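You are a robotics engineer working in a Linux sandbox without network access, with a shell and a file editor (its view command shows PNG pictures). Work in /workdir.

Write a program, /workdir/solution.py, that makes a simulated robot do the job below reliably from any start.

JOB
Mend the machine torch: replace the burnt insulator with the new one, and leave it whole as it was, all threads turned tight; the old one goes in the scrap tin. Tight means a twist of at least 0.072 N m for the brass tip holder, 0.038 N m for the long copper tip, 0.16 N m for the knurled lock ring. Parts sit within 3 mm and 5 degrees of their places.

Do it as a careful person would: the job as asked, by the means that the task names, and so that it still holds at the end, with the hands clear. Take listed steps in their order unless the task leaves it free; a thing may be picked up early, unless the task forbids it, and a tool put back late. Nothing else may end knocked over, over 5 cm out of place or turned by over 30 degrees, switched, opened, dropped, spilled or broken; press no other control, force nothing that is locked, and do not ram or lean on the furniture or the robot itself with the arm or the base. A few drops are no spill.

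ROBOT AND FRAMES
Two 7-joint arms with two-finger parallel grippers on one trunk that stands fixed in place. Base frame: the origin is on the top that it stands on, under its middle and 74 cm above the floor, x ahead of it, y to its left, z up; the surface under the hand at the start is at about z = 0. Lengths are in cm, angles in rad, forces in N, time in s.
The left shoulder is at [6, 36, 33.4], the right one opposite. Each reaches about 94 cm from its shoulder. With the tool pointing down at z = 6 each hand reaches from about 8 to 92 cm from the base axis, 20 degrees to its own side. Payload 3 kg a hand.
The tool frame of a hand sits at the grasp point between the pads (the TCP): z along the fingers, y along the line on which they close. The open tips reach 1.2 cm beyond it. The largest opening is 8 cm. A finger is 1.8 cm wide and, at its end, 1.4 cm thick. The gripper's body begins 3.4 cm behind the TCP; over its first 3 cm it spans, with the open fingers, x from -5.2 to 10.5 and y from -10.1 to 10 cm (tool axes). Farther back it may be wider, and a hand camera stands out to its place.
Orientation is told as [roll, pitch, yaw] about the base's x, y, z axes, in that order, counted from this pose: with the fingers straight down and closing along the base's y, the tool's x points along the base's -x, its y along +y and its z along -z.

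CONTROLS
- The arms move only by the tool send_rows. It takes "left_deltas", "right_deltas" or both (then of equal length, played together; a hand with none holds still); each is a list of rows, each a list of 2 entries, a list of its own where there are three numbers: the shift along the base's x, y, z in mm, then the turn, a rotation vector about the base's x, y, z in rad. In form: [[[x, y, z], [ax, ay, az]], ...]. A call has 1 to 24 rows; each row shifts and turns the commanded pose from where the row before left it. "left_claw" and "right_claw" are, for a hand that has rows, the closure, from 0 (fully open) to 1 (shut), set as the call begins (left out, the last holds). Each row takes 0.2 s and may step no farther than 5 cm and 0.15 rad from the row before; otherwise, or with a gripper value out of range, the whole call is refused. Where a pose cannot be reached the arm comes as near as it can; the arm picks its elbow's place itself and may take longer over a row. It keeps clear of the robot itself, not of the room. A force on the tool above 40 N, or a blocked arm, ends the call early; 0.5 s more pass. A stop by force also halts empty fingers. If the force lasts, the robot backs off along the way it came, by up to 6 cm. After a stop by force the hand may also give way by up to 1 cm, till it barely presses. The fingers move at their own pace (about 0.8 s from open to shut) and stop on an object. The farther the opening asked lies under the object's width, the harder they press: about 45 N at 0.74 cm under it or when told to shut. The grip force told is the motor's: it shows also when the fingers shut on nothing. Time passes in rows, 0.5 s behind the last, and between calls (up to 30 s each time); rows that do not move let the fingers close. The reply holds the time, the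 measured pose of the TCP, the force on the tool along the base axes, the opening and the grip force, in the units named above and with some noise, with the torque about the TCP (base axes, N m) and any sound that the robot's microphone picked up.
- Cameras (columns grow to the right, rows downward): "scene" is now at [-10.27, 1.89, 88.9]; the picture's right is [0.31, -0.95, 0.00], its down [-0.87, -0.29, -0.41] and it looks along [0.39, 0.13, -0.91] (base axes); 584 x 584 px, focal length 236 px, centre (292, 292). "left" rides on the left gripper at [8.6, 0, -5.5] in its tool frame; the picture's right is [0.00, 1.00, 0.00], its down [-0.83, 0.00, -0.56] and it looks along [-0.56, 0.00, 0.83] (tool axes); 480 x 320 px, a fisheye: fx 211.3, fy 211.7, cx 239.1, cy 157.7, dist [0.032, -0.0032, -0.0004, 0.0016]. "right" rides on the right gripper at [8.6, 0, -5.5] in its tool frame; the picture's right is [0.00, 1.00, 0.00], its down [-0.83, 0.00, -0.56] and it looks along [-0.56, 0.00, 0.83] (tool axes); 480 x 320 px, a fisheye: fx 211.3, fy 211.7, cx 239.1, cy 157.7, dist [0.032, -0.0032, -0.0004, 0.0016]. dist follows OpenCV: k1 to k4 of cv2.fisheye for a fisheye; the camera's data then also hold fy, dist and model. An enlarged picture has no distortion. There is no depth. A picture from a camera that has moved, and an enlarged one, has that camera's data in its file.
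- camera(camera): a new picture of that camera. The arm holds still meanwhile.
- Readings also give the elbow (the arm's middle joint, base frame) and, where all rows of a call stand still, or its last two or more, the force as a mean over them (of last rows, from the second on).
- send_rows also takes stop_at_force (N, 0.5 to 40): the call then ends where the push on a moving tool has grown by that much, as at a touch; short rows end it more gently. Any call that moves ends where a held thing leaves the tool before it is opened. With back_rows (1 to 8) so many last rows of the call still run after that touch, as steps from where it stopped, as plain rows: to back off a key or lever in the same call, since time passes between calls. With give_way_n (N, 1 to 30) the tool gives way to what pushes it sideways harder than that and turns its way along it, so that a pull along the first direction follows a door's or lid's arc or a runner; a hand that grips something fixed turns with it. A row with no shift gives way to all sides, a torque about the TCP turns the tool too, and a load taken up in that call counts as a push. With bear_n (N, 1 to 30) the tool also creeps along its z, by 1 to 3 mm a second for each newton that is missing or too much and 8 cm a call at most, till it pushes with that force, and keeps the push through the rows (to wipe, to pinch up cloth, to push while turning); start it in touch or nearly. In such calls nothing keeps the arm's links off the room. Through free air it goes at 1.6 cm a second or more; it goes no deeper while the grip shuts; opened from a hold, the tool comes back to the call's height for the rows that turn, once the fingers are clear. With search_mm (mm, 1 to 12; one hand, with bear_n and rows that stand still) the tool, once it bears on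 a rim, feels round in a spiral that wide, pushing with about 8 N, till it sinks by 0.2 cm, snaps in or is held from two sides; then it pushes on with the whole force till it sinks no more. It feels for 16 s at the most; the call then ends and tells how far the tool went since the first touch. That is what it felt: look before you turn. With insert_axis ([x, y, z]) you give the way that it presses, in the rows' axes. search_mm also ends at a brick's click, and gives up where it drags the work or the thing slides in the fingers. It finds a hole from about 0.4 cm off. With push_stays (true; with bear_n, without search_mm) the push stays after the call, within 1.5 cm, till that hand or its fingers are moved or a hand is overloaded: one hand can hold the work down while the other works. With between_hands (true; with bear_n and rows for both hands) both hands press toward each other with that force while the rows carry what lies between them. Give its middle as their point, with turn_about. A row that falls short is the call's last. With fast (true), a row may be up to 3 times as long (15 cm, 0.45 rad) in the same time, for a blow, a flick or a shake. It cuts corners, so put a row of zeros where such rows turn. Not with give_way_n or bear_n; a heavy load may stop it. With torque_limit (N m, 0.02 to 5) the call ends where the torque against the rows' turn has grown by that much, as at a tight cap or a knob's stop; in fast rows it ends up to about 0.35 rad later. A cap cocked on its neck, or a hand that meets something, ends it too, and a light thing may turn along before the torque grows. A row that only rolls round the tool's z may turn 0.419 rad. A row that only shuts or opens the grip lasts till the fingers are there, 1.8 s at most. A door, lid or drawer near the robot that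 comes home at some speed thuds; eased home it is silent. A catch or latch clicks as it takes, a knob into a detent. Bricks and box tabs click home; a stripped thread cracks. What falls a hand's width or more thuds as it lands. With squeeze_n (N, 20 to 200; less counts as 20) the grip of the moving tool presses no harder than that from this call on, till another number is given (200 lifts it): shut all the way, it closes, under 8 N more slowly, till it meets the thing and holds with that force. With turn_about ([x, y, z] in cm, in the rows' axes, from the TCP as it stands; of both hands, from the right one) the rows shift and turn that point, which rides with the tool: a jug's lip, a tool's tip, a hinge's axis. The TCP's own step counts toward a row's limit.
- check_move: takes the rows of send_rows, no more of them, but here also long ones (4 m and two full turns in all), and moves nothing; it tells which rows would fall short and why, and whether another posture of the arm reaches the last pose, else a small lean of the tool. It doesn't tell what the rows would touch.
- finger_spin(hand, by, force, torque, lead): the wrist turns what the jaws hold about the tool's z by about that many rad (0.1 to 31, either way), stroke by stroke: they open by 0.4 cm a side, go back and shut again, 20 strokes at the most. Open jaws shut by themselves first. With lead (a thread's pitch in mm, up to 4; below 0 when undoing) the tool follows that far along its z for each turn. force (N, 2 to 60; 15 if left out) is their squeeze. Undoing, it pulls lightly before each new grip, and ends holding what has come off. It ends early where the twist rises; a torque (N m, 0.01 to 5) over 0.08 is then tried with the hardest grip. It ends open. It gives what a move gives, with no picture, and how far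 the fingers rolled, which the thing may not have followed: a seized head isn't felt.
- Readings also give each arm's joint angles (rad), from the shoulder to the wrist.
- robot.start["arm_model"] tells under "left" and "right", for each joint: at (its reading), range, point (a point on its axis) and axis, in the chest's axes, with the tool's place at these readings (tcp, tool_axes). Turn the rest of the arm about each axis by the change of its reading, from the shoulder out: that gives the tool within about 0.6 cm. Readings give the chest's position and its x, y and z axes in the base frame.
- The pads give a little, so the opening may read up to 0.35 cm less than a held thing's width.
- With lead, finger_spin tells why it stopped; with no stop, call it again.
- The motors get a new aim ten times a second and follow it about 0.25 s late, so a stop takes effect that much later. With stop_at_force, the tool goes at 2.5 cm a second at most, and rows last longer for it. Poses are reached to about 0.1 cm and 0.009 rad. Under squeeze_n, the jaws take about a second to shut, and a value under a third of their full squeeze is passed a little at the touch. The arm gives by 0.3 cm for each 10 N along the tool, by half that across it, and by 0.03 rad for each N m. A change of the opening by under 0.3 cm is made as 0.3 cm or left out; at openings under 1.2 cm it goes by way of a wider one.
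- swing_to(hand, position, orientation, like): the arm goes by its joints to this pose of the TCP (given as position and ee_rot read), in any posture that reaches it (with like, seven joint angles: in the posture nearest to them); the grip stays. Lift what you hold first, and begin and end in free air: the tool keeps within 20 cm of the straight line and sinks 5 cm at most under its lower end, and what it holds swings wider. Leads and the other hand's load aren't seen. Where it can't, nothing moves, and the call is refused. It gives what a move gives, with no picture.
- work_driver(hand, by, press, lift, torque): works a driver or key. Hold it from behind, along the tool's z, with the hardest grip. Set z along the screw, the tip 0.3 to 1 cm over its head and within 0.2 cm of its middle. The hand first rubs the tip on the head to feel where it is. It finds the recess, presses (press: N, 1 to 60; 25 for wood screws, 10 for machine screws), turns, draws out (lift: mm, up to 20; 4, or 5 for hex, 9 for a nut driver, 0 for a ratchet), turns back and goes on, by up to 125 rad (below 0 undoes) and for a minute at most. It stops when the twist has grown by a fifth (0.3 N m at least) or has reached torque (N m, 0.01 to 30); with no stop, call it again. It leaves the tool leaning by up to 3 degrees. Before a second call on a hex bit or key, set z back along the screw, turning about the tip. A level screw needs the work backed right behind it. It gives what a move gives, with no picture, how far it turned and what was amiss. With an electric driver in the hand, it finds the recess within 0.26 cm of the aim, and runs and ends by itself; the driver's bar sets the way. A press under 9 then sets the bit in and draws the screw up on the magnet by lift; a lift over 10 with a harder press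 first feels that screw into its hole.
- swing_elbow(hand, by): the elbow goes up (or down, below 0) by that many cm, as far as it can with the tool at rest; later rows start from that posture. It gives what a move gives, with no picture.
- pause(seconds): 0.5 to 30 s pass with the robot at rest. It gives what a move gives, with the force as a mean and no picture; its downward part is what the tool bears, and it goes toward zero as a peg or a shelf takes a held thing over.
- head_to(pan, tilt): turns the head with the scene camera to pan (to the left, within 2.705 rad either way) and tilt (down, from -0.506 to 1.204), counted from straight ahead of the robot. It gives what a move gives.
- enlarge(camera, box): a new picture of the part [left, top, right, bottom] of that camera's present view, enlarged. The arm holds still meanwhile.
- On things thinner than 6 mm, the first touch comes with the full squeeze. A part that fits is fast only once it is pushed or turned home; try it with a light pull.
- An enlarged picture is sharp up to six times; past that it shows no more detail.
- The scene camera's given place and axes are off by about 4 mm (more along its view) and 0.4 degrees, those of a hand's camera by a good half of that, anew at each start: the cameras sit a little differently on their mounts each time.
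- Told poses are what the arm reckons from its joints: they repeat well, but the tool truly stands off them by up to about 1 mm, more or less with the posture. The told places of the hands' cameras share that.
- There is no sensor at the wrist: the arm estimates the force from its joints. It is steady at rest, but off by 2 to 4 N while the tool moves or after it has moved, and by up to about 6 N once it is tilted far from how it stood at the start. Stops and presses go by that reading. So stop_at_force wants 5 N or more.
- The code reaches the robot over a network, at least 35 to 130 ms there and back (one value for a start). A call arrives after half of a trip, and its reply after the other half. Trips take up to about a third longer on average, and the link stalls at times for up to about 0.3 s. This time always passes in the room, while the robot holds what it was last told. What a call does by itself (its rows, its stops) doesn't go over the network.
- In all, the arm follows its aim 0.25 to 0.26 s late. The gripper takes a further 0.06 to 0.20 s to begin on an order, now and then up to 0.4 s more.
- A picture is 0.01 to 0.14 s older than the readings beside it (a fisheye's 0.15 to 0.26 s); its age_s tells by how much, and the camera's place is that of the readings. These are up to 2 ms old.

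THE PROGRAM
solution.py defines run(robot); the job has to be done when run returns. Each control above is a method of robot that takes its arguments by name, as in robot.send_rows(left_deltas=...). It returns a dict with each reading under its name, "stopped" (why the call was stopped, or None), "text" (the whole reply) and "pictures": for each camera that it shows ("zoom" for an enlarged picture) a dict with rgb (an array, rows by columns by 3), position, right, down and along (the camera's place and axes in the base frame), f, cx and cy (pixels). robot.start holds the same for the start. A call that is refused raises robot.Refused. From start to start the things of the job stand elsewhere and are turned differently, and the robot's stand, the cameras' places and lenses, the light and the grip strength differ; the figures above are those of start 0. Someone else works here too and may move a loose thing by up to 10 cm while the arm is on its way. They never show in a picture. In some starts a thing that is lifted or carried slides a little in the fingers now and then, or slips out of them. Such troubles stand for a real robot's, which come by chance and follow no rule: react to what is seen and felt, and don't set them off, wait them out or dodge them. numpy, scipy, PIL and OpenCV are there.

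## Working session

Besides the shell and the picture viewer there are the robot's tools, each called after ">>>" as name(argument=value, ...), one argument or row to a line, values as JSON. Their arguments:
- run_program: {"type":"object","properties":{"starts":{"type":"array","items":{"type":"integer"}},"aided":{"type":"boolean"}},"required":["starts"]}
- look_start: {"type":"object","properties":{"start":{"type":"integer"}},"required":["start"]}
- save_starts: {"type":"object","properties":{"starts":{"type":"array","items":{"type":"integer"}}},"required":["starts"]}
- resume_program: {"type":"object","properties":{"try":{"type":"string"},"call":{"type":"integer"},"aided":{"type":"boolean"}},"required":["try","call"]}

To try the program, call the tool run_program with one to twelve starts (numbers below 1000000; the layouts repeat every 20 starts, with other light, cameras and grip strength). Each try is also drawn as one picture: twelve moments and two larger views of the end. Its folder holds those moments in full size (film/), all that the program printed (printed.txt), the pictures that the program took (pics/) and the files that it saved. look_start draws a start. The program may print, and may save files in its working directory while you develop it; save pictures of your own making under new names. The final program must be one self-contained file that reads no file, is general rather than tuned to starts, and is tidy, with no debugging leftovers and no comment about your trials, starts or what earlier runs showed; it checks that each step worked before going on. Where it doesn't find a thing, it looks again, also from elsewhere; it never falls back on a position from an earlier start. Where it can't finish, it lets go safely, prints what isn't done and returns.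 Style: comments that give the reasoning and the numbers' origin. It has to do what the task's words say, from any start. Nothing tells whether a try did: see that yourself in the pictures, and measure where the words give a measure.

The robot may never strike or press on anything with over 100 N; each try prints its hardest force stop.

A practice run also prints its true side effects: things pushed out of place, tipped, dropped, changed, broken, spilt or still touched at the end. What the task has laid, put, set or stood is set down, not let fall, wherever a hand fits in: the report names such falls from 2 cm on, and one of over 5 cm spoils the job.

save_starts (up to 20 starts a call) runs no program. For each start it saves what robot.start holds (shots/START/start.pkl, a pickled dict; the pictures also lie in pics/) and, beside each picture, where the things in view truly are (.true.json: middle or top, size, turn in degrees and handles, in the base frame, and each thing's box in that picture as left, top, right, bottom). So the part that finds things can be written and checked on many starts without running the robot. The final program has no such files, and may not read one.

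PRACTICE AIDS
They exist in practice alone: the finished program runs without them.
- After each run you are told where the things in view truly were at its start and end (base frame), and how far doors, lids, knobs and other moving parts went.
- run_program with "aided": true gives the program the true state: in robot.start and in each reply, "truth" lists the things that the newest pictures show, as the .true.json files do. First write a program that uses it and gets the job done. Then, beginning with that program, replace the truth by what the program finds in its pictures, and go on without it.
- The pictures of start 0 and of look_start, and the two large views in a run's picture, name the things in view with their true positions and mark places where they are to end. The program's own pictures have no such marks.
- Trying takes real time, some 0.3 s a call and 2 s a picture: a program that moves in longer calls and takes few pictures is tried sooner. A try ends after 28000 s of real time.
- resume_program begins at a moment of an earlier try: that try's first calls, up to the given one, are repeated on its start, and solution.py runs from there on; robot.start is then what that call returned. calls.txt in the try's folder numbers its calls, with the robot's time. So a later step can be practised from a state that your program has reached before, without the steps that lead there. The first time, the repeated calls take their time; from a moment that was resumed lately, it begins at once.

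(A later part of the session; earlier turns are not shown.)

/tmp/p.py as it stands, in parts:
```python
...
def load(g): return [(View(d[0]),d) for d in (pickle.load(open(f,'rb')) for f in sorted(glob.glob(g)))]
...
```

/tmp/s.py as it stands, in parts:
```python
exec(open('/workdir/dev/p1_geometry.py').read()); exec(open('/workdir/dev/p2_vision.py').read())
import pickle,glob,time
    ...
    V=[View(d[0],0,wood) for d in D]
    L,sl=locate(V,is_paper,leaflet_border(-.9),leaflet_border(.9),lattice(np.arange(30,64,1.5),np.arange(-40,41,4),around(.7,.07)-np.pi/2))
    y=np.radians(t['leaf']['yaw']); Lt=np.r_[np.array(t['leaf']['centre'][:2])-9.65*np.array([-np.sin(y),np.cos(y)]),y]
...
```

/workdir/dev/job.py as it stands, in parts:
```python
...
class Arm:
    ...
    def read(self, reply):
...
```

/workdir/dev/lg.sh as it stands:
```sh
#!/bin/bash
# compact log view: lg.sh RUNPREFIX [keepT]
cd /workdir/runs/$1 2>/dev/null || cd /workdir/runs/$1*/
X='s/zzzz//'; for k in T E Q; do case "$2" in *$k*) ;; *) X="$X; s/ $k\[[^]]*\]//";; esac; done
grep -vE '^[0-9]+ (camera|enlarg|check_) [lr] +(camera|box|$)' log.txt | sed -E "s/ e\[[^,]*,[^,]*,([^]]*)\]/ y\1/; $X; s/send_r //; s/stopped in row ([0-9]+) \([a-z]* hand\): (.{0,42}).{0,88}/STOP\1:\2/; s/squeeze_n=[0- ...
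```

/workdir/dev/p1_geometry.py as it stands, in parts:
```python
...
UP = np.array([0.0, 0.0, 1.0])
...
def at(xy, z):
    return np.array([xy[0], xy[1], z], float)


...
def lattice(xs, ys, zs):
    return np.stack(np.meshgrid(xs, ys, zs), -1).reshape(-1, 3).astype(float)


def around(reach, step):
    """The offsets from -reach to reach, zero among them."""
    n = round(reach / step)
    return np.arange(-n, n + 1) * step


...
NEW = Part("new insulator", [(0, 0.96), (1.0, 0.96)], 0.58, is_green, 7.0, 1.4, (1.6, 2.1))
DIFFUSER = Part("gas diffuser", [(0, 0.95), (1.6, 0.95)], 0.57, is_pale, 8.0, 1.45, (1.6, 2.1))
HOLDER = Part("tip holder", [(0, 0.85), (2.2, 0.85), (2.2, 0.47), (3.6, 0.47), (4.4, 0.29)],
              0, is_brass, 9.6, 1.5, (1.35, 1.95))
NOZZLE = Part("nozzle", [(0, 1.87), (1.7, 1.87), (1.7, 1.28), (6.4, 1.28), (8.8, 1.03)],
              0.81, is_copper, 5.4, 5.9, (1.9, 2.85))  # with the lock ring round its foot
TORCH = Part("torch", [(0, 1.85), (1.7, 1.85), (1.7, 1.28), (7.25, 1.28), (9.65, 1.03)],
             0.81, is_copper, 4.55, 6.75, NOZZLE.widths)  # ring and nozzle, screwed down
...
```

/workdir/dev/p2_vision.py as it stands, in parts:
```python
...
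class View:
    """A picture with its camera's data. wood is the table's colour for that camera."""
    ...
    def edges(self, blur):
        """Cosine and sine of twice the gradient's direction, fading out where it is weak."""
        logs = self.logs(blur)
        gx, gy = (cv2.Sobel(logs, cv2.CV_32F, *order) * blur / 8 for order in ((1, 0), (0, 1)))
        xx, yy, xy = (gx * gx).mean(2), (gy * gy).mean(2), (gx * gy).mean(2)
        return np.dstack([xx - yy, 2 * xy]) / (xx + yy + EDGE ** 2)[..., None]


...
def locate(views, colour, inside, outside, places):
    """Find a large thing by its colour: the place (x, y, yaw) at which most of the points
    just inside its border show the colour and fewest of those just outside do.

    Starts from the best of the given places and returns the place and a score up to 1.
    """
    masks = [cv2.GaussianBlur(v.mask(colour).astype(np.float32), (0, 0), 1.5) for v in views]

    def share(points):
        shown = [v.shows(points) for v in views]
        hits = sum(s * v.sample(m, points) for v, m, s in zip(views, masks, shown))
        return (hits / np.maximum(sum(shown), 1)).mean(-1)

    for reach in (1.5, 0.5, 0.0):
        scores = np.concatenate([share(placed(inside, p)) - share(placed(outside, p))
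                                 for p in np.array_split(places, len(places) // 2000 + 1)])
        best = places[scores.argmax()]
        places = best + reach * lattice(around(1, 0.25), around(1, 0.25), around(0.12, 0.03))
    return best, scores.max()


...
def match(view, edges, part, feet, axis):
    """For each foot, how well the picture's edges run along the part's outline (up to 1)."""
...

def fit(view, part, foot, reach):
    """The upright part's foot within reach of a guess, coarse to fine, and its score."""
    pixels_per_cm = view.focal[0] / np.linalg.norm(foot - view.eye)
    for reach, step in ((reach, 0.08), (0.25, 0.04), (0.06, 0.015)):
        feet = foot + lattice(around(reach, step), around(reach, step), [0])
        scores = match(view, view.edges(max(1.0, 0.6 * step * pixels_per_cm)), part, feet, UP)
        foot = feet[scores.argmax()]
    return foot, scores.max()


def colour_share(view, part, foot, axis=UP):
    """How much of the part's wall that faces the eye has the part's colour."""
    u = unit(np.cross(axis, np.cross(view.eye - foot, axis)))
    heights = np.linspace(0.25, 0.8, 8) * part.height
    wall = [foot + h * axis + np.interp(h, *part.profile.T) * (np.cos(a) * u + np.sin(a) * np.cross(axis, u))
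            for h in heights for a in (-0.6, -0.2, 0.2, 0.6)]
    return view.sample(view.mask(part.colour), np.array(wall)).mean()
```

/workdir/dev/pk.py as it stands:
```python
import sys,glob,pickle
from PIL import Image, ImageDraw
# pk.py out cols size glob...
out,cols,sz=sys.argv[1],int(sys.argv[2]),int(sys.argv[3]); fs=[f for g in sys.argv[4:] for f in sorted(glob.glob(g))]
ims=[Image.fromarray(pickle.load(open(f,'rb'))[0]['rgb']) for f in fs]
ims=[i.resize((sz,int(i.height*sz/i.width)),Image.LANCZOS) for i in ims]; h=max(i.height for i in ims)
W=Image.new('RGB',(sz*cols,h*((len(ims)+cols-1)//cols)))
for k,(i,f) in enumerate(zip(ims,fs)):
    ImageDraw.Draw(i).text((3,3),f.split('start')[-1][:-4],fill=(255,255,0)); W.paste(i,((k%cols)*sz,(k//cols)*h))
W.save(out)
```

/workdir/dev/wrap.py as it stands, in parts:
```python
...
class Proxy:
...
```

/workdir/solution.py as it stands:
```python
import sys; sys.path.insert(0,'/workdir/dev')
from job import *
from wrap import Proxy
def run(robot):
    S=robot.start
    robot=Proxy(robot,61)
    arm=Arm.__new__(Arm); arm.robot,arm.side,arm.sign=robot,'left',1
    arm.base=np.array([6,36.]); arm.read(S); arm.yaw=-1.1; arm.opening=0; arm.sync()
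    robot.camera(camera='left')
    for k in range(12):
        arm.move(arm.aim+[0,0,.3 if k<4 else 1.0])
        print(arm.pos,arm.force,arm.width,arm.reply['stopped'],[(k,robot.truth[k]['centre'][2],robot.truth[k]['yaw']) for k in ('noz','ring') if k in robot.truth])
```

View /tmp/m.png

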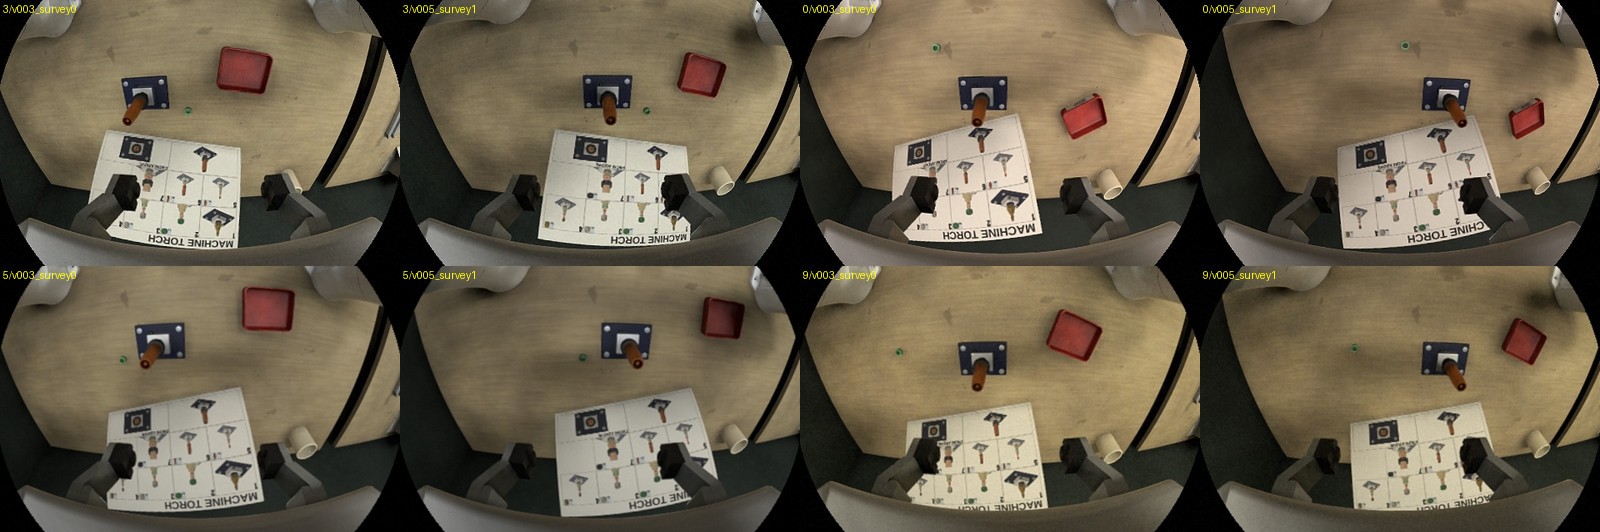

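```bash
cd /workdir && dev/lg.sh 020_start4 EQ | cut -c1-200 | tail -30; echo; dev/lg.sh 019_start4 | tail -8; cat runs/019_start4/printed.txt | tail; python - <<'E'
import pickle
S=pickle.load(open('/workdir/shots/0/start.pkl','rb'))
print(S['arm_model']['right']['range'],S['arm_model']['right']['point'][0],S['arm_model']['left']['point'][0])
import glob
for k in range(20):
    S=pickle.load(open(f'/workdir/shots/{k}/start.pkl','rb'))
    print(k,S['left_position'],S['left_ee_rot'],S['right_position'],S['right_ee_rot'],S['arm_model']['left']['point'][0],S['arm_model']['right']['point'][0],S['chest position'],S['right_joint angles'][:3])
E
```

```text
16 r t33.9 p[32.03,8.01,18.01] y1.04 F[-0.1,0.4,1.7] w5.0 g0.0 E[14,-27,64] Q[0.5,0.1,0.5,2.4,-0.1,0.7,0.1] 
17 r t35.9 p[32.09,8.27,18.22] y1.478 F[0.2,0.0,0.5] w5.0 g0.0 E[21,-16,54] Q[0.8,0.7,0.4,1.6,-0.4,1.8,-0.1] 
18 check_ r every row is in reach 
# psi [-96. 24.]
19 r t41.6 p[32.01,8.23,5.57] y1.476 F[0.5,1.1,2.5] w5.0 g0.0 E[24,-13,48] Q[0.8,0.9,0.4,1.6,-0.5,1.6,-0.1] stop_at_force=15 
20 r t43.3 p[31.88,8.2,5.63] y2.176 F[1.3,1.3,1.2] w5.0 g0.0 E[20,-13,52] Q[0.9,0.7,0.4,1.9,-0.9,1.4,-0.3] 
21 r t45.0 p[31.78,8.08,5.54] y2.871 F[2.0,1.5,2.5] w5.0 g0.1 E[18,-16,56] Q[0.9,0.6,0.4,2.2,-1.4,1.1,-0.5] 
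22 r t46.6 p[31.76,7.92,5.57] y-2.714 F[1.1,0.8,2.2] w5.0 g0.1 E[19,-20,59] Q[0.8,0.4,0.3,2.4,-2.2,0.8,-0.4] 
23 r t48.3 p[31.75,8.02,5.61] y2.871 F[2.9,0.9,1.9] w5.0 g0.0 E[18,-16,56] Q[0.9,0.6,0.4,2.2,-1.4,1.1,-0.5] 
24 r t49.9 p[31.87,8.2,5.6] y2.167 F[1.1,1.1,0.4] w5.0 g0.0 E[20,-13,52] Q[0.9,0.7,0.4,1.9,-0.9,1.4,-0.3] 
25 r t51.5 p[32.08,8.28,5.6] y1.47 F[-0.5,0.7,-0.3] w5.0 g0.2 E[23,-12,48] Q[0.8,0.9,0.4,1.6,-0.5,1.6,-0.1] 
26 r t55.2 p[31.8,7.93,5.52] y-2.717 F[2.1,1.1,1.2] w5.0 g0.0 E[18,-19,59] Q[0.8,0.4,0.3,2.4,-2.2,0.7,-0.4] 
27 r t58.8 p[32.02,8.26,5.63] y1.47 F[0.3,0.5,0.6] w5.0 g0.1 E[23,-13,48] Q[0.8,0.9,0.4,1.6,-0.5,1.6,-0.1] 
28 r t62.5 p[31.77,7.88,5.58] y-2.718 F[1.5,0.0,1.7] w5.0 g0.1 E[18,-19,59] Q[0.8,0.4,0.3,2.4,-2.2,0.7,-0.4] 
29 r t66.2 p[32.0,8.26,5.56] y1.477 F[-0.2,1.2,1.3] w5.0 g0.1 E[23,-12,48] Q[0.9,0.9,0.3,1.6,-0.5,1.6,-0.1] 
30 r t67.8 p[31.87,8.22,5.57] y2.178 F[1.4,1.8,1.3] w5.0 g0.0 E[20,-13,52] Q[0.9,0.7,0.4,1.9,-0.9,1.4,-0.3] 
31 r t69.4 p[31.79,8.04,5.55] y2.871 F[1.5,2.7,1.5] w5.0 g0.0 E[18,-16,56] Q[0.9,0.5,0.4,2.2,-1.4,1.1,-0.5] 
32 r t71.1 p[31.82,7.88,5.58] y-2.714 F[1.9,1.2,2.5] w5.0 g0.0 E[18,-19,59] Q[0.8,0.4,0.3,2.4,-2.2,0.7,-0.4] 
33 r t72.7 p[31.74,8.08,5.59] y2.866 F[3.5,1.3,1.7] w5.0 g0.0 E[18,-16,56] Q[0.9,0.5,0.4,2.2,-1.4,1.1,-0.5] 
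34 r t74.3 p[31.91,8.16,5.61] y2.175 F[0.7,2.4,1.5] w5.0 g0.0 E[20,-13,52] Q[0.9,0.7,0.4,1.9,-0.9,1.4,-0.3] 
35 r t75.9 p[31.99,8.23,5.57] y1.466 F[0.5,0.8,-0.4] w5.0 g0.0 E[23,-12,48] Q[0.9,0.9,0.3,1.6,-0.4,1.6,-0.1] 
36 r t76.9 p[32.01,8.25,5.59] y1.47 F[0.8,0.7,-0.3] w5.0 g0.1 E[23,-12,48] Q[0.9,0.9,0.3,1.6,-0.5,1.6,-0.1] 
37 r t78.7 p[32.0,8.22,18.23] y1.471 F[0.3,1.0,-0.7] w5.0 g0.0 E[20,-16,54] Q[0.8,0.6,0.4,1.6,-0.4,1.8,-0.1] 
38 r t80.7 p[32.01,7.95,17.93] y1.037 F[-0.7,0.6,-0.2] w5.0 g0.1 E[14,-27,64] Q[0.6,0.1,0.4,2.4,-0.1,0.7,0.1] 
39 swing_ r t81.6 p[32.01,7.97,17.95] y1.04 F[-0.8,0.7,-0.3] w5.0 g0.0 E[14,-27,64] Q[0.6,0.1,0.4,2.4,-0.1,0.7,0.1] by=20 right hand out of reach, approached as far as the arm can: row 1 
40 swing_ r t82.5 p[32.01,7.97,17.94] y1.04 F[-0.7,0.7,-0.3] w5.0 g0.1 E[14,-27,64] Q[0.6,0.1,0.4,2.4,-0.1,0.7,0.1] by=20 right hand out of reach, approached as far as the arm can: row 1 
41 r t83.9 p[32.01,7.97,30.04] y1.038 F[0.5,0.3,-0.5] w5.0 g0.1 E[8,-30,65] Q[0.6,-0.1,0.4,2.2,0.0,1.0,-0.0] 
42 r t85.7 p[35.96,-15.01,30.1] y0.607 F[-0.6,1.5,-0.3] w5.0 g0.0 E[-3,-39,65] Q[0.4,-0.5,0.2,2.7,0.1,1.0,-0.1] 
43 r t87.3 p[39.98,-28.05,32.03] y-0.009 F[0.3,0.9,0.2] w5.0 g0.0 E[-6,-37,64] Q[0.2,-0.6,0.1,2.7,0.0,1.1,0.2] 
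44 r t88.9 p[43.94,-40.04,38.03] y-0.005 F[0.2,0.9,-0.1] w5.0 g0.0 E[-4,-37,65] Q[0.0,-0.6,-0.1,2.5,-0.1,1.2,-0.0] 

268 r t699.3 p[31.74,7.91,5.63] y-2.898 F[-1.6,-3.6,0.8] w3.71 g17.1 ring[32.0,8.0,5.4] y-58 t0
269 r t700.7 p[31.87,7.97,5.64] y-2.985 F[4.4,-0.3,1.1] w3.76 g19.4 
270 r t702.1 p[31.83,7.98,5.63] y-3.089 F[0.3,-2.5,1.8] w3.83 g18.3 
271 r t703.1 p[31.8,7.95,5.66] y-3.103 F[1.7,1.1,1.3] w5.04 g0.0 
272 r t707.3 p[32.05,8.22,18.22] y1.485 F[-0.8,0.2,-1.4] w5.04 g0.0 
273 r t709.3 p[31.95,7.92,18.01] y1.039 F[0.1,0.0,0.8] w5.04 g0.1 
# STEP finish
275 r t713.5 p[36.01,-9.35,37.88] y0.689 F[-0.1,0.7,-0.1] w5.04 g0.0 the right forearm leant on something, up to 109 N|hardest press of base, trunk or arm so far: 61 N|stops so far: 1|STOP14:the arm was blocked (forearm on somethi
GiveUp the right arm did not get to [ 44 -43  38]: stopped in row 14 (right hand): the arm was blocked (forearm on something outside); the commanded pose is now the measured one
[[-2.86234, 2.86234], [-1.72788, 1.72788], [-2.86234, 2.86234], [0.10472, 3.03687], [-2.86234, 2.86234], [-0.57596, 3.12414], [-3.64774, 2.07694]] [6.0, -36.0, 0.0] [6.0, 36.0, 0.0]
0 [62.38, 28.45, 32.5] [0.0, 0.0, 0.0] [61.53, -29.88, 31.77] [0.0, 0.002, 0.002] [6.0, 36.0, 0.0] [6.0, -36.0, 0.0] [-0.02, -0.01, 33.4] [0.077, 0.047, 0.033]
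1 [48.36, 3.8, 38.21] [0.0, 0.0, 0.0] [54.08, -39.27, 35.16] [0.0, 0.0, 0.0] [6.0, 36.0, 0.0] [6.0, -36.0, 0.0] [-0.0, -0.01, 33.41] [-0.063, -0.209, -0.003]
2 [55.55, 6.86, 34.81] [0.0, 0.0, 0.0] [48.39, -40.51, 37.75] [-0.002, 0.002, 0.0] [6.0, 36.0, 0.0] [6.0, -36.0, 0.0] [-0.01, 0.0, 33.4] [-0.099, -0.401, -0.005]
3 [48.06, 6.69, 40.86] [0.0, 0.0, 0.0] [48.57, -29.38, 31.84] [0.0, 0.0, 0.0] [6.0, 36.0, 0.0] [6.0, -36.0, 0.0] [-0.01, 0.01, 33.39] [0.072, -0.337, 0.077]
4 [47.37, 41.81, 31.95] [0.0, 0.0, -0.002] [55.43, -7.83, 34.03] [0.0, 0.0, 0.0] [6.0, 36.0, 0.0] [6.0, -36.0, 0.0] [0.0, 0.0, 33.39] [0.438, 0.058, 0.082]
5 [52.66, 17.32, 32.96] [0.0, 0.0, 0.0] [56.81, -35.12, 32.77] [0.0, 0.0, 0.002] [6.0, 36.0, 0.0] [6.0, -36.0, 0.0] [0.0, -0.01, 33.42] [0.007, -0.112, 0.01]
6 [48.06, 6.72, 36.53] [0.0, 0.0, 0.002] [41.11, -41.86, 37.91] [0.0, 0.0, 0.0] [6.0, 36.0, 0.0] [6.0, -36.0, 0.0] [-0.01, 0.02, 33.41] [-0.136, -0.637, -0.024]
7 [56.53, 25.94, 37.72] [0.0, 0.0, 0.0] [52.99, -26.89, 32.34] [0.0, 0.0, 0.0] [6.0, 36.0, 0.0] [6.0, -36.0, 0.0] [0.01, -0.01, 33.4] [0.099, -0.195, 0.089]
8 [59.19, 35.81, 32.82] [0.0, 0.0, 0.0] [59.5, -11.12, 41.34] [0.0, 0.0, 0.0] [6.0, 36.0, 0.0] [6.0, -36.0, 0.0] [-0.0, 0.0, 33.4] [0.353, 0.087, 0.087]
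9 [62.29, 23.79, 35.79] [0.0, 0.0, 0.0] [52.5, -25.34, 32.33] [0.0, 0.0, 0.002] [6.0, 36.0, 0.0] [6.0, -36.0, 0.0] [-0.01, -0.01, 33.41] [0.133, -0.201, 0.089]
10 [50.5, 26.48, 35.13] [0.0, 0.0, 0.0] [52.76, -20.11, 31.82] [0.0, 0.002, 0.0] [6.0, 36.0, 0.0] [6.0, -36.0, 0.0] [0.01, 0.0, 33.39] [0.232, -0.143, 0.093]
11 [60.36, 17.53, 31.93] [0.0, 0.0, 0.001] [62.19, -30.39, 33.43] [0.0, 0.0, 0.0] [6.0, 36.0, 0.0] [6.0, -36.0, 0.0] [-0.02, -0.01, 33.39] [0.077, 0.049, 0.023]
12 [62.16, 30.13, 34.93] [-0.002, 0.0, 0.0] [48.66, -27.86, 36.31] [0.0, 0.0, 0.0] [6.0, 36.0, 0.0] [6.0, -36.0, 0.0] [-0.01, 0.0, 33.41] [0.087, -0.368, 0.093]
13 [63.7, 20.58, 40.48] [0.0, 0.0, 0.0] [55.26, -30.53, 36.17] [0.0, 0.0, 0.0] [6.0, 36.0, 0.0] [6.0, -36.0, 0.0] [0.0, 0.02, 33.41] [0.031, -0.178, 0.075]
14 [59.64, 13.54, 37.6] [0.0, 0.0, 0.0] [43.35, -27.73, 40.24] [0.0, 0.0, 0.0] [6.0, 36.0, 0.0] [6.0, -36.0, 0.0] [-0.02, 0.0, 33.4] [0.101, -0.559, 0.098]
15 [55.91, 8.26, 32.93] [0.0, 0.0, 0.0] [56.61, -37.58, 42.41] [0.0, 0.0, 0.0] [6.0, 36.0, 0.0] [6.0, -36.0, 0.0] [0.0, -0.0, 33.39] [-0.03, -0.173, -0.002]
16 [48.29, 4.8, 39.11] [0.002, 0.004, -0.002] [44.22, -34.65, 40.8] [0.002, 0.004, -0.007] [6.0, 36.0, 0.0] [6.0, -36.0, 0.0] [0.01, 0.0, 33.39] [0.056, -0.555, -0.019]
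17 [62.13, 13.3, 34.37] [0.0, 0.002, 0.0] [51.28, -33.88, 38.31] [-0.002, 0.0, 0.0] [6.0, 36.0, 0.0] [6.0, -36.0, 0.0] [-0.0, 0.02, 33.42] [0.035, -0.321, 0.01]
18 [51.59, 30.89, 41.05] [0.0, 0.0, 0.0] [56.13, -7.2, 33.91] [0.0, -0.002, 0.002] [6.0, 36.0, 0.0] [6.0, -36.0, 0.0] [0.01, 0.01, 33.4] [0.438, 0.086, 0.086]
19 [49.51, 27.66, 42.09] [0.0, 0.0, 0.0] [58.76, -17.72, 39.88] [0.0, 0.0, 0.0] [6.0, 36.0, 0.0] [6.0, -36.0, 0.0] [-0.02, 0.01, 33.41] [0.25, -0.007, 0.084]
```

```bash
cd /workdir && dev/lg.sh 020_start6 EQ | cut -c1-170 | awk 'NR<18 || NR>36'; grep -n "elbow" runs/019_start4/calls.txt | head -3; tail -3 runs/019_start4/calls.txt; cat runs/020_start6/solution.py
```

```text
1 r t1.4 p[44.04,-43.0,37.97] y0.0 F[-1.1,0.7,0.5] w8.0 g0.1 E[-3,-35,65] Q[-0.1,-0.5,-0.0,2.5,-0.0,1.2,-0.2] 
2 l t3.9 p[23.95,2.0,36.05] y0.002 F[-0.5,0.4,1.5] w8.0 g0.1 E[-7,38,63] Q[0.5,-0.6,0.5,2.5,0.3,1.2,0.8] 
4 l t5.5 p[23.96,-14.03,36.04] y0.002 F[-0.4,-0.3,1.1] w8.0 g0.1 E[6,30,65] Q[0.4,-0.1,0.8,2.1,0.1,1.1,1.2] 
6 l t9.0 p[27.04,-12.01,26.05] y-1.159 F[-0.7,0.0,0.1] w8.0 g0.0 E[10,28,65] Q[0.4,0.0,0.7,2.2,-0.0,0.9,0.0] 
8 l t12.8 p[26.96,-11.98,17.05] y0.341 F[-0.4,0.1,0.6] w8.0 g0.1 E[15,25,63] Q[0.5,0.2,0.6,2.3,-0.2,0.7,1.6] 
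10 l t16.2 p[27.0,-12.03,17.04] y-1.459 F[-0.4,-0.3,0.0] w8.0 g0.0 E[18,26,62] Q[0.2,0.3,0.9,2.3,-0.4,0.7,-0.0] 
12 l t19.6 p[27.04,-12.04,17.0] y3.124 F[-0.8,0.4,0.2] w8.0 g0.0 E[24,29,60] Q[-0.0,0.5,1.2,2.3,-0.7,0.8,-1.5] 
14 l t23.9 p[27.02,-12.05,18.0] y-1.157 F[-0.1,-0.2,1.1] w4.99 g0.1 E[17,26,63] Q[0.3,0.2,0.9,2.3,-0.3,0.7,0.2] 
15 l t25.8 p[27.02,-12.22,18.26] y-1.424 F[4.5,-1.4,-0.2] w4.99 g0.0 E[23,15,51] Q[0.7,0.8,0.7,1.5,-0.5,1.9,0.1] 
16 check_ l every row is in reach 
# psi [-31. 99.]
17 l t31.5 p[27.06,-12.24,5.55] y-1.424 F[4.3,-0.7,-0.2] w4.99 g0.1 E[25,12,44] Q[0.7,1.0,0.6,1.5,-0.6,1.8,0.1] stop_at_force=15 
18 l t35.2 p[26.83,-11.84,5.65] y2.592 F[-0.6,2.7,-0.8] w4.99 g0.1 E[21,20,57] Q[0.6,0.5,0.6,2.4,-2.2,0.9,-0.6] 
19 l t37.0 p[26.78,-11.98,5.59] y-2.932 F[1.7,1.7,-1.5] w4.99 g0.0 E[21,15,54] Q[0.7,0.7,0.7,2.2,-1.5,1.3,-0.5] 
20 l t38.8 p[26.83,-12.21,5.61] y-2.18 F[3.2,0.3,-1.4] w4.99 g0.1 E[22,12,49] Q[0.8,0.9,0.7,1.8,-1.0,1.6,-0.2] 
21 l t40.5 p[27.04,-12.24,5.59] y-1.419 F[4.4,-0.9,0.3] w4.99 g0.0 E[25,12,44] Q[0.7,1.0,0.6,1.5,-0.6,1.8,0.1] 
22 l t42.3 p[26.84,-12.2,5.64] y-2.178 F[3.9,0.9,-2.0] w4.99 g0.0 E[22,12,49] Q[0.8,0.9,0.7,1.8,-1.0,1.6,-0.2] 
42 l t86.5 p[40.02,28.06,32.03] y0.0 F[-1.0,0.1,-0.2] w4.99 g0.1 E[-6,37,64] Q[0.1,-0.6,0.1,2.7,0.1,1.1,0.2] 
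43 l t88.0 p[43.97,40.02,38.04] y-0.003 F[-0.6,-0.1,0.3] w4.99 g0.0 E[-3,37,65] Q[0.0,-0.6,-0.1,2.5,-0.1,1.2,-0.1] 
273 709.3 s send_rows
274 709.4 s enlarge
275 713.5 s send_rows
import sys; sys.path.insert(0,'/workdir/dev')
from job import *
from wrap import Proxy
def run(robot):
    robot=Proxy(robot)
    job=Job(robot)
    job.survey()
    arm,a,b=job.reach_ring(5.4,True)
    for k in range(4):
        for u,v in ((a,b),(b,a)):
            for j in range(3 if k in (0,3) else 1):
                n=3 if k in (0,3) else 1
                arm.play(job.sweep(u+(v-u)*j/n,u+(v-u)*(j+1)/n,5.4,5.4))
    job.leave_ring(arm)
    for k in range(2):
        r=arm.read(robot.swing_elbow(hand=arm.side,by=20)); job.resync(arm)
    arm.move(at(job.torch,30))
    arm.move([36,-arm.sign*-15,30],arm.heading([36,arm.sign*15]))
    arm.move([40,arm.sign*28,32],0)
    arm.move([44,arm.sign*40,38],0)
```

```bash
cd /workdir && cat > solution.py <<'E'
import sys; sys.path.insert(0,'/workdir/dev')
import numpy as np
from wrap import Proxy
def run(robot):
    robot=Proxy(robot,273)
    r=robot.send_rows(right_deltas=[[[0,0,20],[0,0,0]]]*3)
    q=r['right_joint angles']; print(q,r['right_elbow'],r['right_position'],r['right_ee_rot'])
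    r=robot.swing_to(hand='right',position=r['right_position'],orientation=r['right_ee_rot'],like=[q[0]+q[2],q[1],0,q[3],0,q[5],q[6]])
    print(r['text'])
    for p in ([36,-9,38],[56,-42,38]):
        d=(np.array(p)-r['right_position'])*10/12
        r=robot.send_rows(right_deltas=[[d.tolist(),[0,0,-r['right_ee_rot'][2]/12]]]*12)
    r=robot.camera(camera='scene')
E
```

```text
(no output)
```

>>> resume_program(
  try="019_start4",
  call=273,
)

```text
start 4: the program ran to its end; ended at 721 s after 5 calls; force stops 0; side effects: none; picture: runs/023_start4/film.png
truly, at the start (base frame, cm): new insulator middle [16.3, 5.0, 0.5], turned 64.0 degrees; long copper nozzle middle [32.0, 8.0, 9.8], turned -90.0 degrees; long copper tip middle [32.0, 8.0, 12.5], turned -90.0 degrees; knurled lock ring middle [32.0, 8.0, 5.4], turned -90.0 degrees; scrap tin top [26.5, 26.5, 0.4], turned -70.0 degrees; torch leaflet middle [55.2, 3.8, 13.3], turned -93.0 degrees; mug middle [66.0, 56.0, 4.8], turned 50.0 degrees; scrap tin middle [26.5, 26.5, 1.5], turned -70.0 degrees
truly, at the end (base frame, cm): new insulator middle [32.0, 8.0, 7.5], turned 60.0 degrees; long copper nozzle middle [32.0, 8.0, 9.8], turned -170.0 degrees; knurled lock ring middle [32.0, 8.0, 5.4], turned -58.0 degrees; burnt insulator middle [26.5, 26.5, 0.9], turned -97.0 degrees; scrap tin top [26.5, 26.5, 0.4], turned -70.0 degrees; mug middle [66.0, 56.0, 4.8], turned 50.0 degrees; scrap tin middle [26.5, 26.5, 1.5], turned -70.0 degrees
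[-0.991, -0.026, 2.028, 2.311, 0.019, 0.822, -0.017] [9.81, -28.21, 64.91] [32.03, 7.95, 24.0] [-0.011, 0.001, 1.04]
time_s: 714.6
left_position: [43.98, 43.04, 37.98]
left_ee_rot: [0.0, 0.0, -0.002]
left_contact_force: [1.9, -0.4, 0.3]
left_torque: [0.0, 0.23, -0.02]
left_width: 7.99
left_finger_force: 0.1
left_joint angles: [-0.159, -0.534, -0.021, 2.473, -0.012, 1.203, -0.175]
left_elbow: [-2.91, 34.71, 64.8]
right_position: [32.07, 7.99, 24.0]
right_ee_rot: [-0.011, 0.0, 1.04]
right_contact_force: [-0.5, -0.2, 0.8]
right_torque: [-0.1, -0.05, 0.12]
right_width: 5.04
right_finger_force: 0.0
right_joint angles: [0.494, 0.014, 0.545, 2.311, -0.023, 0.82, 0.014]
right_elbow: [10.6, -28.71, 64.9]
chest position: [0.0, 0.0, 33.39]
chest axes: [[1.0, 0.0, 0.0], [0.0, 1.0, 0.0], [0.0, 0.0, 1.0]]
```

```bash
cd /workdir
python - <<'E'
import re
s=open('/workdir/dev/p2_vision.py').read()
old=s[s.index('def fit(view'):s.index('def colour_share')]
new='''def fit(view, part, foot, reach, depth=False):
    """The upright part's foot within reach of a guess, coarse to fine, and its score.

    With depth the height is sought too; only the long torch tells that in one picture.
    """
    pixels_per_cm = view.focal[0] / np.linalg.norm(foot - view.eye)
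    for reach, step in ((reach, 0.12 if depth else 0.08), (0.25, 0.04), (0.06, 0.015)):
        feet = foot + lattice(around(reach, step), around(reach, step), around(min(reach, 1) * depth, step))
        scores = match(view, view.edges(max(1.0, 0.6 * step * pixels_per_cm)), part, feet, UP)
        foot = feet[scores.argmax()]
    return foot, scores.max()


'''
s=s.replace(old,new)
s=s.replace("for reach in (1.5, 0.5, 0.0):","for reach in (3.0, 1.0, 0.3, 0.0):")
open('/workdir/dev/p2_vision.py','w').write(s)
E
cat > /tmp/c.py <<'E'
exec(open('/workdir/dev/p1_geometry.py').read()); exec(open('/workdir/dev/p2_vision.py').read())
import pickle,glob,time
rng=np.random.default_rng(0)
PP={'new':NEW,'dif':DIFFUSER,'hol':HOLDER,'noz':NOZZLE}
for run in sorted(glob.glob('runs/019_start*'),key=lambda s:int(s.split('start')[1])):
    D=[pickle.load(open(f,'rb')) for f in sorted(glob.glob(run+'/*_cal.pkl'))]; t0=time.time()
    T=at(D[0][4]['noz']['centre'],TORCH.seat); A=[];b=[];sc=[]
    for d in (D[1],D[3]):
        f,s=fit(View(d[0],0,0),TORCH,T+at(rng.uniform(-.5,.5,2),0),1.5,True); sc.append(round(s,2))
        A.append(np.c_[np.eye(3)[:,:2],-d[2]]); b.append(f-TORCH.seat*UP)
    x=np.linalg.lstsq(np.vstack(A),np.hstack(b),rcond=None)[0]; e=x[2:]
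    out=f"{run[-2:]} T{(10*(x[:2]-T[:2])).round(1)} e{(10*e).round(1)} {sc} {time.time()-t0:.1f}s"
    for f in sorted(glob.glob(run+'/*_near_*.pkl')):
        d=pickle.load(open(f,'rb')); k=f[-7:-4]; P=at(d[4][k]['centre'],0)
        v=View(d[0],d[2]@e,0)
        g,s=fit(v,PP[k],P+at(rng.uniform(-.5,.5,2),0),1.2)
        neg=max(fit(v,PP[k],P+d[2]@[0,q,0],1.0)[1] for q in (-2.6,2.6))
        out+=f" | {k}{(10*(g-P)@d[2])[:2].round(1)} {s:.2f}/{neg:.2f}"
    print(out)
E
python /tmp/c.py; sed -i 's/np.arange(-40,41,4)/np.arange(-40,41,2)/' /tmp/s.py; python /tmp/s.py
```

```text
t0 T[ 0.2 -0. ] e[-1.9  0.   0.8] [np.float64(0.37), np.float64(0.38)] 1.4s | new[ 0.6 -0.5] 0.58/0.12 | dif[0.6 0. ] 0.66/0.12 | hol[-0.2 -0. ] 0.46/0.11 | noz[-0.6 -0.1] 0.55/0.09
t2 T[-0.6 -0.1] e[-4.2  0.4  3.3] [np.float64(0.37), np.float64(0.38)] 0.9s | new[ 1.1 -0.3] 0.59/0.12 | dif[ 0.6 -0.2] 0.62/0.03 | hol[-0.7  0.1] 0.48/0.12 | noz[ 0.5 -0.3] 0.56/0.08
t3 T[-0.   0.3] e[-2.  -0.7 -2. ] [np.float64(0.31), np.float64(0.36)] 1.0s | new[ 0.2 -0.8] 0.65/0.12 | dif[ 1.  -0.2] 0.75/0.13 | hol[ 0.1 -1.2] 0.53/0.12 | noz[ 0.2 -0.1] 0.56/0.07
t4 T[0.7 0.5] e[-4.9  0.1  6.9] [np.float64(0.34), np.float64(0.36)] 1.0s | new[-0.  -0.8] 0.52/0.16 | dif[-0.2 -0.7] 0.62/0.11 | hol[-1.1 -0. ] 0.50/0.12 | noz[ 0.1 -1.3] 0.55/0.11
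t5 T[ 0.3 -0.3] e[-0.4  1.9 -0.6] [np.float64(0.35), np.float64(0.36)] 0.7s
t6 T[-0.3  0.3] e[-4.5  0.1 -0.2] [np.float64(0.36), np.float64(0.36)] 1.1s | new[2.3 0.1] 0.46/0.11 | dif[2.4 0.4] 0.73/0.13 | hol[0.6 0.1] 0.49/0.09 | noz[0.5 0.5] 0.66/0.08
t7 T[-0.6 -1. ] e[-6.1 -0.9  1.6] [np.float64(0.33), np.float64(0.26)] 0.8s
t8 T[-0.4  0.1] e[-2.2  0.5  2.7] [np.float64(0.35), np.float64(0.36)] 0.6s | new[ 3.1 -0.8] 0.73/0.12 | dif[0.2 0.1] 0.66/0.11 | hol[-0.1  1.1] 0.59/0.12 | noz[-0.3 -0.1] 0.60/0.06
t9 T[ 0.1 -0. ] e[-1.3 -0.4 -3.6] [np.float64(0.32), np.float64(0.34)] 0.7s | new[0.7 0.5] 0.51/0.13 | dif[-0.   0.6] 0.73/0.09 | hol[-0.5  0. ] 0.47/0.14 | noz[0.4 0.2] 0.60/0.08
10 T[0.1 0.1] e[-3.5 -0.7  4.5] [np.float64(0.37), np.float64(0.38)] 0.8s | new[-0.4 -0. ] 0.55/0.12 | dif[ 0.3 -0.2] 0.78/0.13 | hol[-0.4  0.2] 0.48/0.10 | noz[-0.4  0.2] 0.60/0.07
11 T[1.1 0.6] e[-3.5  1.4  3.2] [np.float64(0.28), np.float64(0.37)] 0.9s | new[ 0.5 -0.1] 0.65/0.12 | dif[0.4 1. ] 0.82/0.15 | hol[-0.1  0.3] 0.58/0.13 | noz[0.9 0.3] 0.59/0.09
12 T[-0.1  0.7] e[-2.2  0.8  1.3] [np.float64(0.29), np.float64(0.37)] 0.7s | new[0.2 0.2] 0.70/0.09 | dif[ 0.8 -0.8] 0.62/0.15 | hol[-0.1 -1. ] 0.50/0.10 | noz[0.8 0.1] 0.55/0.09
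t0 leaf [-0.  0.] -1 0.82 torch [-0.1 -0.2] -1 0.76 tin [ 0.2 -0.4] 0 0.74 1.2
t2 leaf [ 0.  -0.4] -1 0.84 torch [-0.4 -0.2] -1 0.81 tin [-0.1 -0.3] 1 0.92 1.1
t3 leaf [ 0.1 -0.6] 0 0.83 torch [-0.7  0.1] 0 0.73 tin [-0.5 -0.3] -1 0.91 1.2
t4 leaf [ 0.1 -0.3] 0 0.88 torch [-0.5 -0.2] 1 0.69 tin [-0.2 -0.3] 0 0.82 0.9
t5 leaf [ 0.7 -0.1] 0 0.85 torch [ 0.  -0.6] 0 0.76 tin [ 0.3 -0.9] -1 0.89 1.0
t6 leaf [-0.1 -0.5] -1 0.8 torch [-0.4  0. ] -1 0.75 tin [-0.2 -0.2] 0 0.91 1.1
t7 leaf [ 0.3 -0.6] 0 0.86 torch [-0.8 -0.2] -1 0.77 tin [-0.6 -0.3] 0 0.77 1.1
t8 leaf [ 0.7 -0. ] 0 0.6 torch [-0.5 -0.4] 1 0.75 tin [-0.3 -0.2] -1 0.78 1.1
t9 leaf [ 0.1 -0.4] 0 0.76 torch [-0.5 -0.2] 0 0.67 tin [-0.2 -0.6] -2 0.82 1.1
10 leaf [-0.   0.3] 0 0.75 torch [-0.1 -0.1] 0 0.79 tin [0.1 0. ] -1 0.91 1.1
11 leaf [ 0.4 -0.1] -1 0.72 torch [-0.4 -0.2] -1 0.79 tin [-0.2 -0.1] -1 0.93 1.0
12 leaf [ 0.4 -0. ] 0 0.82 torch [-0.2 -0.3] 0 0.78 tin [-0.2 -0.3] -1 0.88 0.9
t1 leaf [0.3 0.4] 0 0.78 torch [-0.1 -0.2] -1 0.8 tin [ 0.1 -0.1] 0 0.83 1.0
16 leaf [ 0.3 -0.6] 0 0.94 torch [-0.7 -0.2] 1 0.74 tin [-0.4 -0.6] 0 0.92 1.0
```

```bash
cd /workdir && for s in 0 6 10; do dev/lg.sh 019_start$s T | grep -B30 'STEP finish' | sed -E 's/ p\[[^,]*,[^,]*,([^]]*)\]/ z\1/; s/ F\[[^]]*\]//' | tail -16 | head -13 | cut -c1-130; done; echo; dev/lg.sh 019_start0 T | awk '/STEP do_holder/,/STEP s_nozzle_on/' | sed -E 's/ p\[[^,]*,[^,]*,([^]]*)\]/ z\1/' | tail -42 | grep -E 'w1\.|finger|w0' | cut -c1-190
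```

```text
263 l t644.3 z5.64 y-1.583 T[0.09,-0.08,-0.36] w4.84 g0.1 ring[32.0,-2.0,5.5] y98 t0
264 l t649.0 z5.59 y2.786 T[-0.25,-0.31,-0.22] w3.82 g17.0 torque_limit=0.4 ring[32.0,-2.0,5.4] y-12 t0
265 l t653.2 z5.62 y-1.583 T[-0.16,-0.04,-0.09] w4.81 g0.1 
266 l t658.3 z5.5 y2.789 T[0.11,-0.07,0.21] w3.72 g17.7 torque_limit=0.4 ring[32.0,-2.0,5.4] y-91 t0
267 l t662.1 z5.58 y-1.581 T[0.05,-0.06,-0.28] w4.81 g0.1 
268 l t664.3 z5.64 y-1.602 T[0.04,-0.04,-0.1] w3.74 g20.3 torque_limit=0.4 STOP3:the torque grew by the amount asked; the c
269 l t665.4 z5.61 y-1.585 T[-0.05,0.13,0.09] w4.76 g0.2 
270 l t667.7 z5.61 y-1.581 T[-0.05,0.1,0.15] w3.74 g17.6 
271 l t669.1 z5.64 y-1.679 T[0.09,-0.06,0.14] w3.77 g19.0 ring[32.0,-2.0,5.4] y-91 t0
272 l t670.4 z5.65 y-1.766 T[-0.05,-0.22,0.32] w3.82 g20.8 
273 l t671.8 z5.66 y-1.866 T[0.0,-0.14,0.16] w3.85 g22.4 
274 l t673.1 z5.66 y-1.974 T[-0.02,0.07,0.11] w3.85 g16.6 
275 l t674.8 z5.65 y-1.983 T[-0.07,0.07,-0.07] w4.97 g0.0 
256 l t626.2 z5.68 y-1.419 T[-0.1,0.19,0.31] w4.8 g0.2 
257 l t630.8 z5.55 y2.595 T[0.06,-0.27,0.15] w3.75 g17.6 torque_limit=0.4 ring[27.0,-12.0,5.4] y-28 t0
258 l t635.4 z5.71 y-1.421 T[0.12,0.3,0.23] w4.74 g0.0 
259 l t640.4 z5.42 y2.597 T[-0.02,-0.23,0.11] w3.81 g17.8 torque_limit=0.4 ring[27.0,-12.0,5.4] y-112 t0
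260 l t644.5 z5.64 y-1.419 T[0.13,0.29,0.26] w4.8 g0.1 
261 l t646.2 z5.62 y-1.44 T[0.13,0.44,0.35] w3.81 g19.9 torque_limit=0.4 STOP3:the torque grew by the amount asked; the c
262 l t647.1 z5.63 y-1.421 T[0.07,0.24,0.19] w4.8 g0.0 
263 l t648.5 z5.63 y-1.421 T[0.15,0.27,0.21] w3.78 g19.5 
264 l t649.9 z5.63 y-1.5 T[0.19,0.21,0.74] w3.81 g20.4 ring[27.0,-12.0,5.4] y-112 t0
265 l t651.2 z5.63 y-1.613 T[0.21,0.42,0.62] w3.88 g18.9 
266 l t652.6 z5.65 y-1.707 T[0.05,0.31,0.4] w3.84 g19.0 
267 l t654.0 z5.61 y-1.814 T[0.15,0.23,0.45] w3.81 g17.2 
268 l t654.9 z5.72 y-1.822 T[0.02,0.32,0.18] w5.02 g0.0 
261 l t647.7 z5.69 y-1.407 T[0.02,-0.41,-0.02] w4.84 g0.1 
262 l t652.9 z5.63 y2.782 T[-0.16,-0.18,-0.14] w3.71 g20.6 torque_limit=0.4 ring[32.0,-2.0,5.4] y124 t0
263 l t657.7 z5.68 y-1.407 T[-0.04,-0.28,0.11] w4.78 g0.1 
264 l t662.8 z5.62 y2.789 T[-0.12,-0.32,-0.11] w3.83 g20.3 torque_limit=0.4 ring[32.0,-2.0,5.4] y4 t0
265 l t667.6 z5.66 y-1.398 T[-0.1,-0.24,0.03] w4.84 g0.1 
266 l t671.0 z5.56 y-1.977 T[0.17,-0.39,0.11] w3.85 g19.7 torque_limit=0.4 STOP7:the torque grew by the amount asked; the c
267 l t672.6 z5.67 y-1.414 T[0.04,-0.23,0.08] w4.85 g0.1 
268 l t674.7 z5.68 y-1.414 T[0.04,-0.24,0.1] w3.86 g20.6 
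269 l t676.0 z5.68 y-1.504 T[-0.07,-0.3,0.41] w3.86 g20.4 ring[32.0,-2.0,5.4] y3 t0
270 l t677.4 z5.67 y-1.602 T[-0.22,-0.39,0.38] w3.85 g19.9 ring[32.0,-2.0,5.4] y2 t0
271 l t678.8 z5.65 y-1.702 T[-0.04,-0.28,0.24] w3.8 g17.6 
272 l t680.6 z5.65 y-1.81 T[0.11,-0.27,-0.03] w3.71 g19.7 
273 l t681.6 z5.65 y-1.81 T[0.09,-0.28,-0.03] w5.01 g0.1 

170 l t361.7 z12.73 y0.609 F[-3.5,-1.8,-0.8] T[0.28,-0.29,-0.02] w1.59 g22.4 hol[32.0,-2.0,12.4] y-175 t0
171 l t363.2 z11.53 y0.609 F[-5.1,1.3,1.8] T[-0.12,-0.57,0.09] w1.59 g22.4 stop_at_force=14 STOP3:the force on the tool changed by as much a hol[32.0,-2.0,11.2] y-175 t0
172 l t365.9 z11.45 y2.711 F[-2.1,-1.3,-4.0] T[0.17,-0.24,0.18] w1.59 g22.9 hol[32.0,-2.0,11.1] y-54 t0
176 l t372.0 z11.55 y0.614 F[-4.8,2.8,1.2] T[0.06,-0.14,-0.16] w1.59 g17.8 
177 l t374.7 z11.45 y2.697 F[1.0,-0.4,-2.0] T[0.2,-0.23,-0.18] w1.59 g18.4 hol[32.0,-2.0,11.0] y65 t0
181 l t380.9 z11.47 y0.613 F[-4.0,3.3,-0.7] T[0.24,-0.13,-0.12] w1.59 g18.0 
182 l t383.7 z11.4 y2.697 F[1.4,-0.7,0.9] T[0.16,-0.13,-0.08] w1.59 g17.6 hol[32.0,-2.0,10.9] y-175 t0
186 l t389.9 z11.38 y0.609 F[-3.0,3.4,0.9] T[0.08,-0.1,-0.03] w1.59 g18.2 
187 l t393.4 z11.28 y2.705 F[-0.6,-1.7,-0.6] T[0.08,-0.06,0.03] w1.59 g18.0 hol[32.0,-2.0,10.9] y-55 t0
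191 l t400.1 z11.3 y0.611 F[-3.3,1.8,0.5] T[0.21,-0.23,-0.08] w1.59 g17.2 
192 l t403.6 z11.23 y2.704 F[-1.6,-1.6,-1.6] T[0.07,-0.26,-0.12] w1.59 g18.7 hol[32.0,-2.0,10.8] y65 t0
196 l t410.4 z11.21 y0.609 F[-5.6,3.1,0.5] T[0.04,-0.37,0.01] w1.59 g18.2 
197 l t413.2 z11.11 y2.7 F[0.8,0.6,0.7] T[0.1,-0.09,-0.23] w1.59 g17.7 hol[32.0,-2.0,10.7] y-175 t0
201 l t419.2 z11.12 y0.609 F[-5.4,-1.5,0.6] T[0.29,-0.2,0.0] w1.59 g17.3 
202 l t422.4 z11.13 y2.7 F[-4.6,2.7,0.6] T[0.02,-0.06,-0.02] w1.82 g20.0 hol[32.0,-2.0,10.7] y161 t0
206 finger l t440.4 z11.06 y0.164 F[-0.7,-0.5,1.3] T[0.01,-0.07,-0.18] w2.89 g0.0 by=4 force=20 torque=0.15 fingers rolled: 0.367|strokes: 2|stopped: the twist at the wrist rose to the torqu
208 finger l t453.1 z13.2 y0.038 F[-1.0,-1.4,-0.5] T[0.14,-0.11,-0.14] w1.61 g0.1 by=2 force=20 torque=0.06 fingers rolled: 0.035|strokes: 2|stopped: the twist at the wrist rose to the torqu
```

```bash
cd /workdir && python dev/pk.py /tmp/m.png 6 260 'runs/019_start0/*_stack*' 'runs/019_start0/*check_*' 'runs/019_start0/*tin*' 'runs/019_start10/*_stack*' 'runs/019_start10/*check_*' 'runs/019_start10/*tin*'
```

```text
(no output)
```

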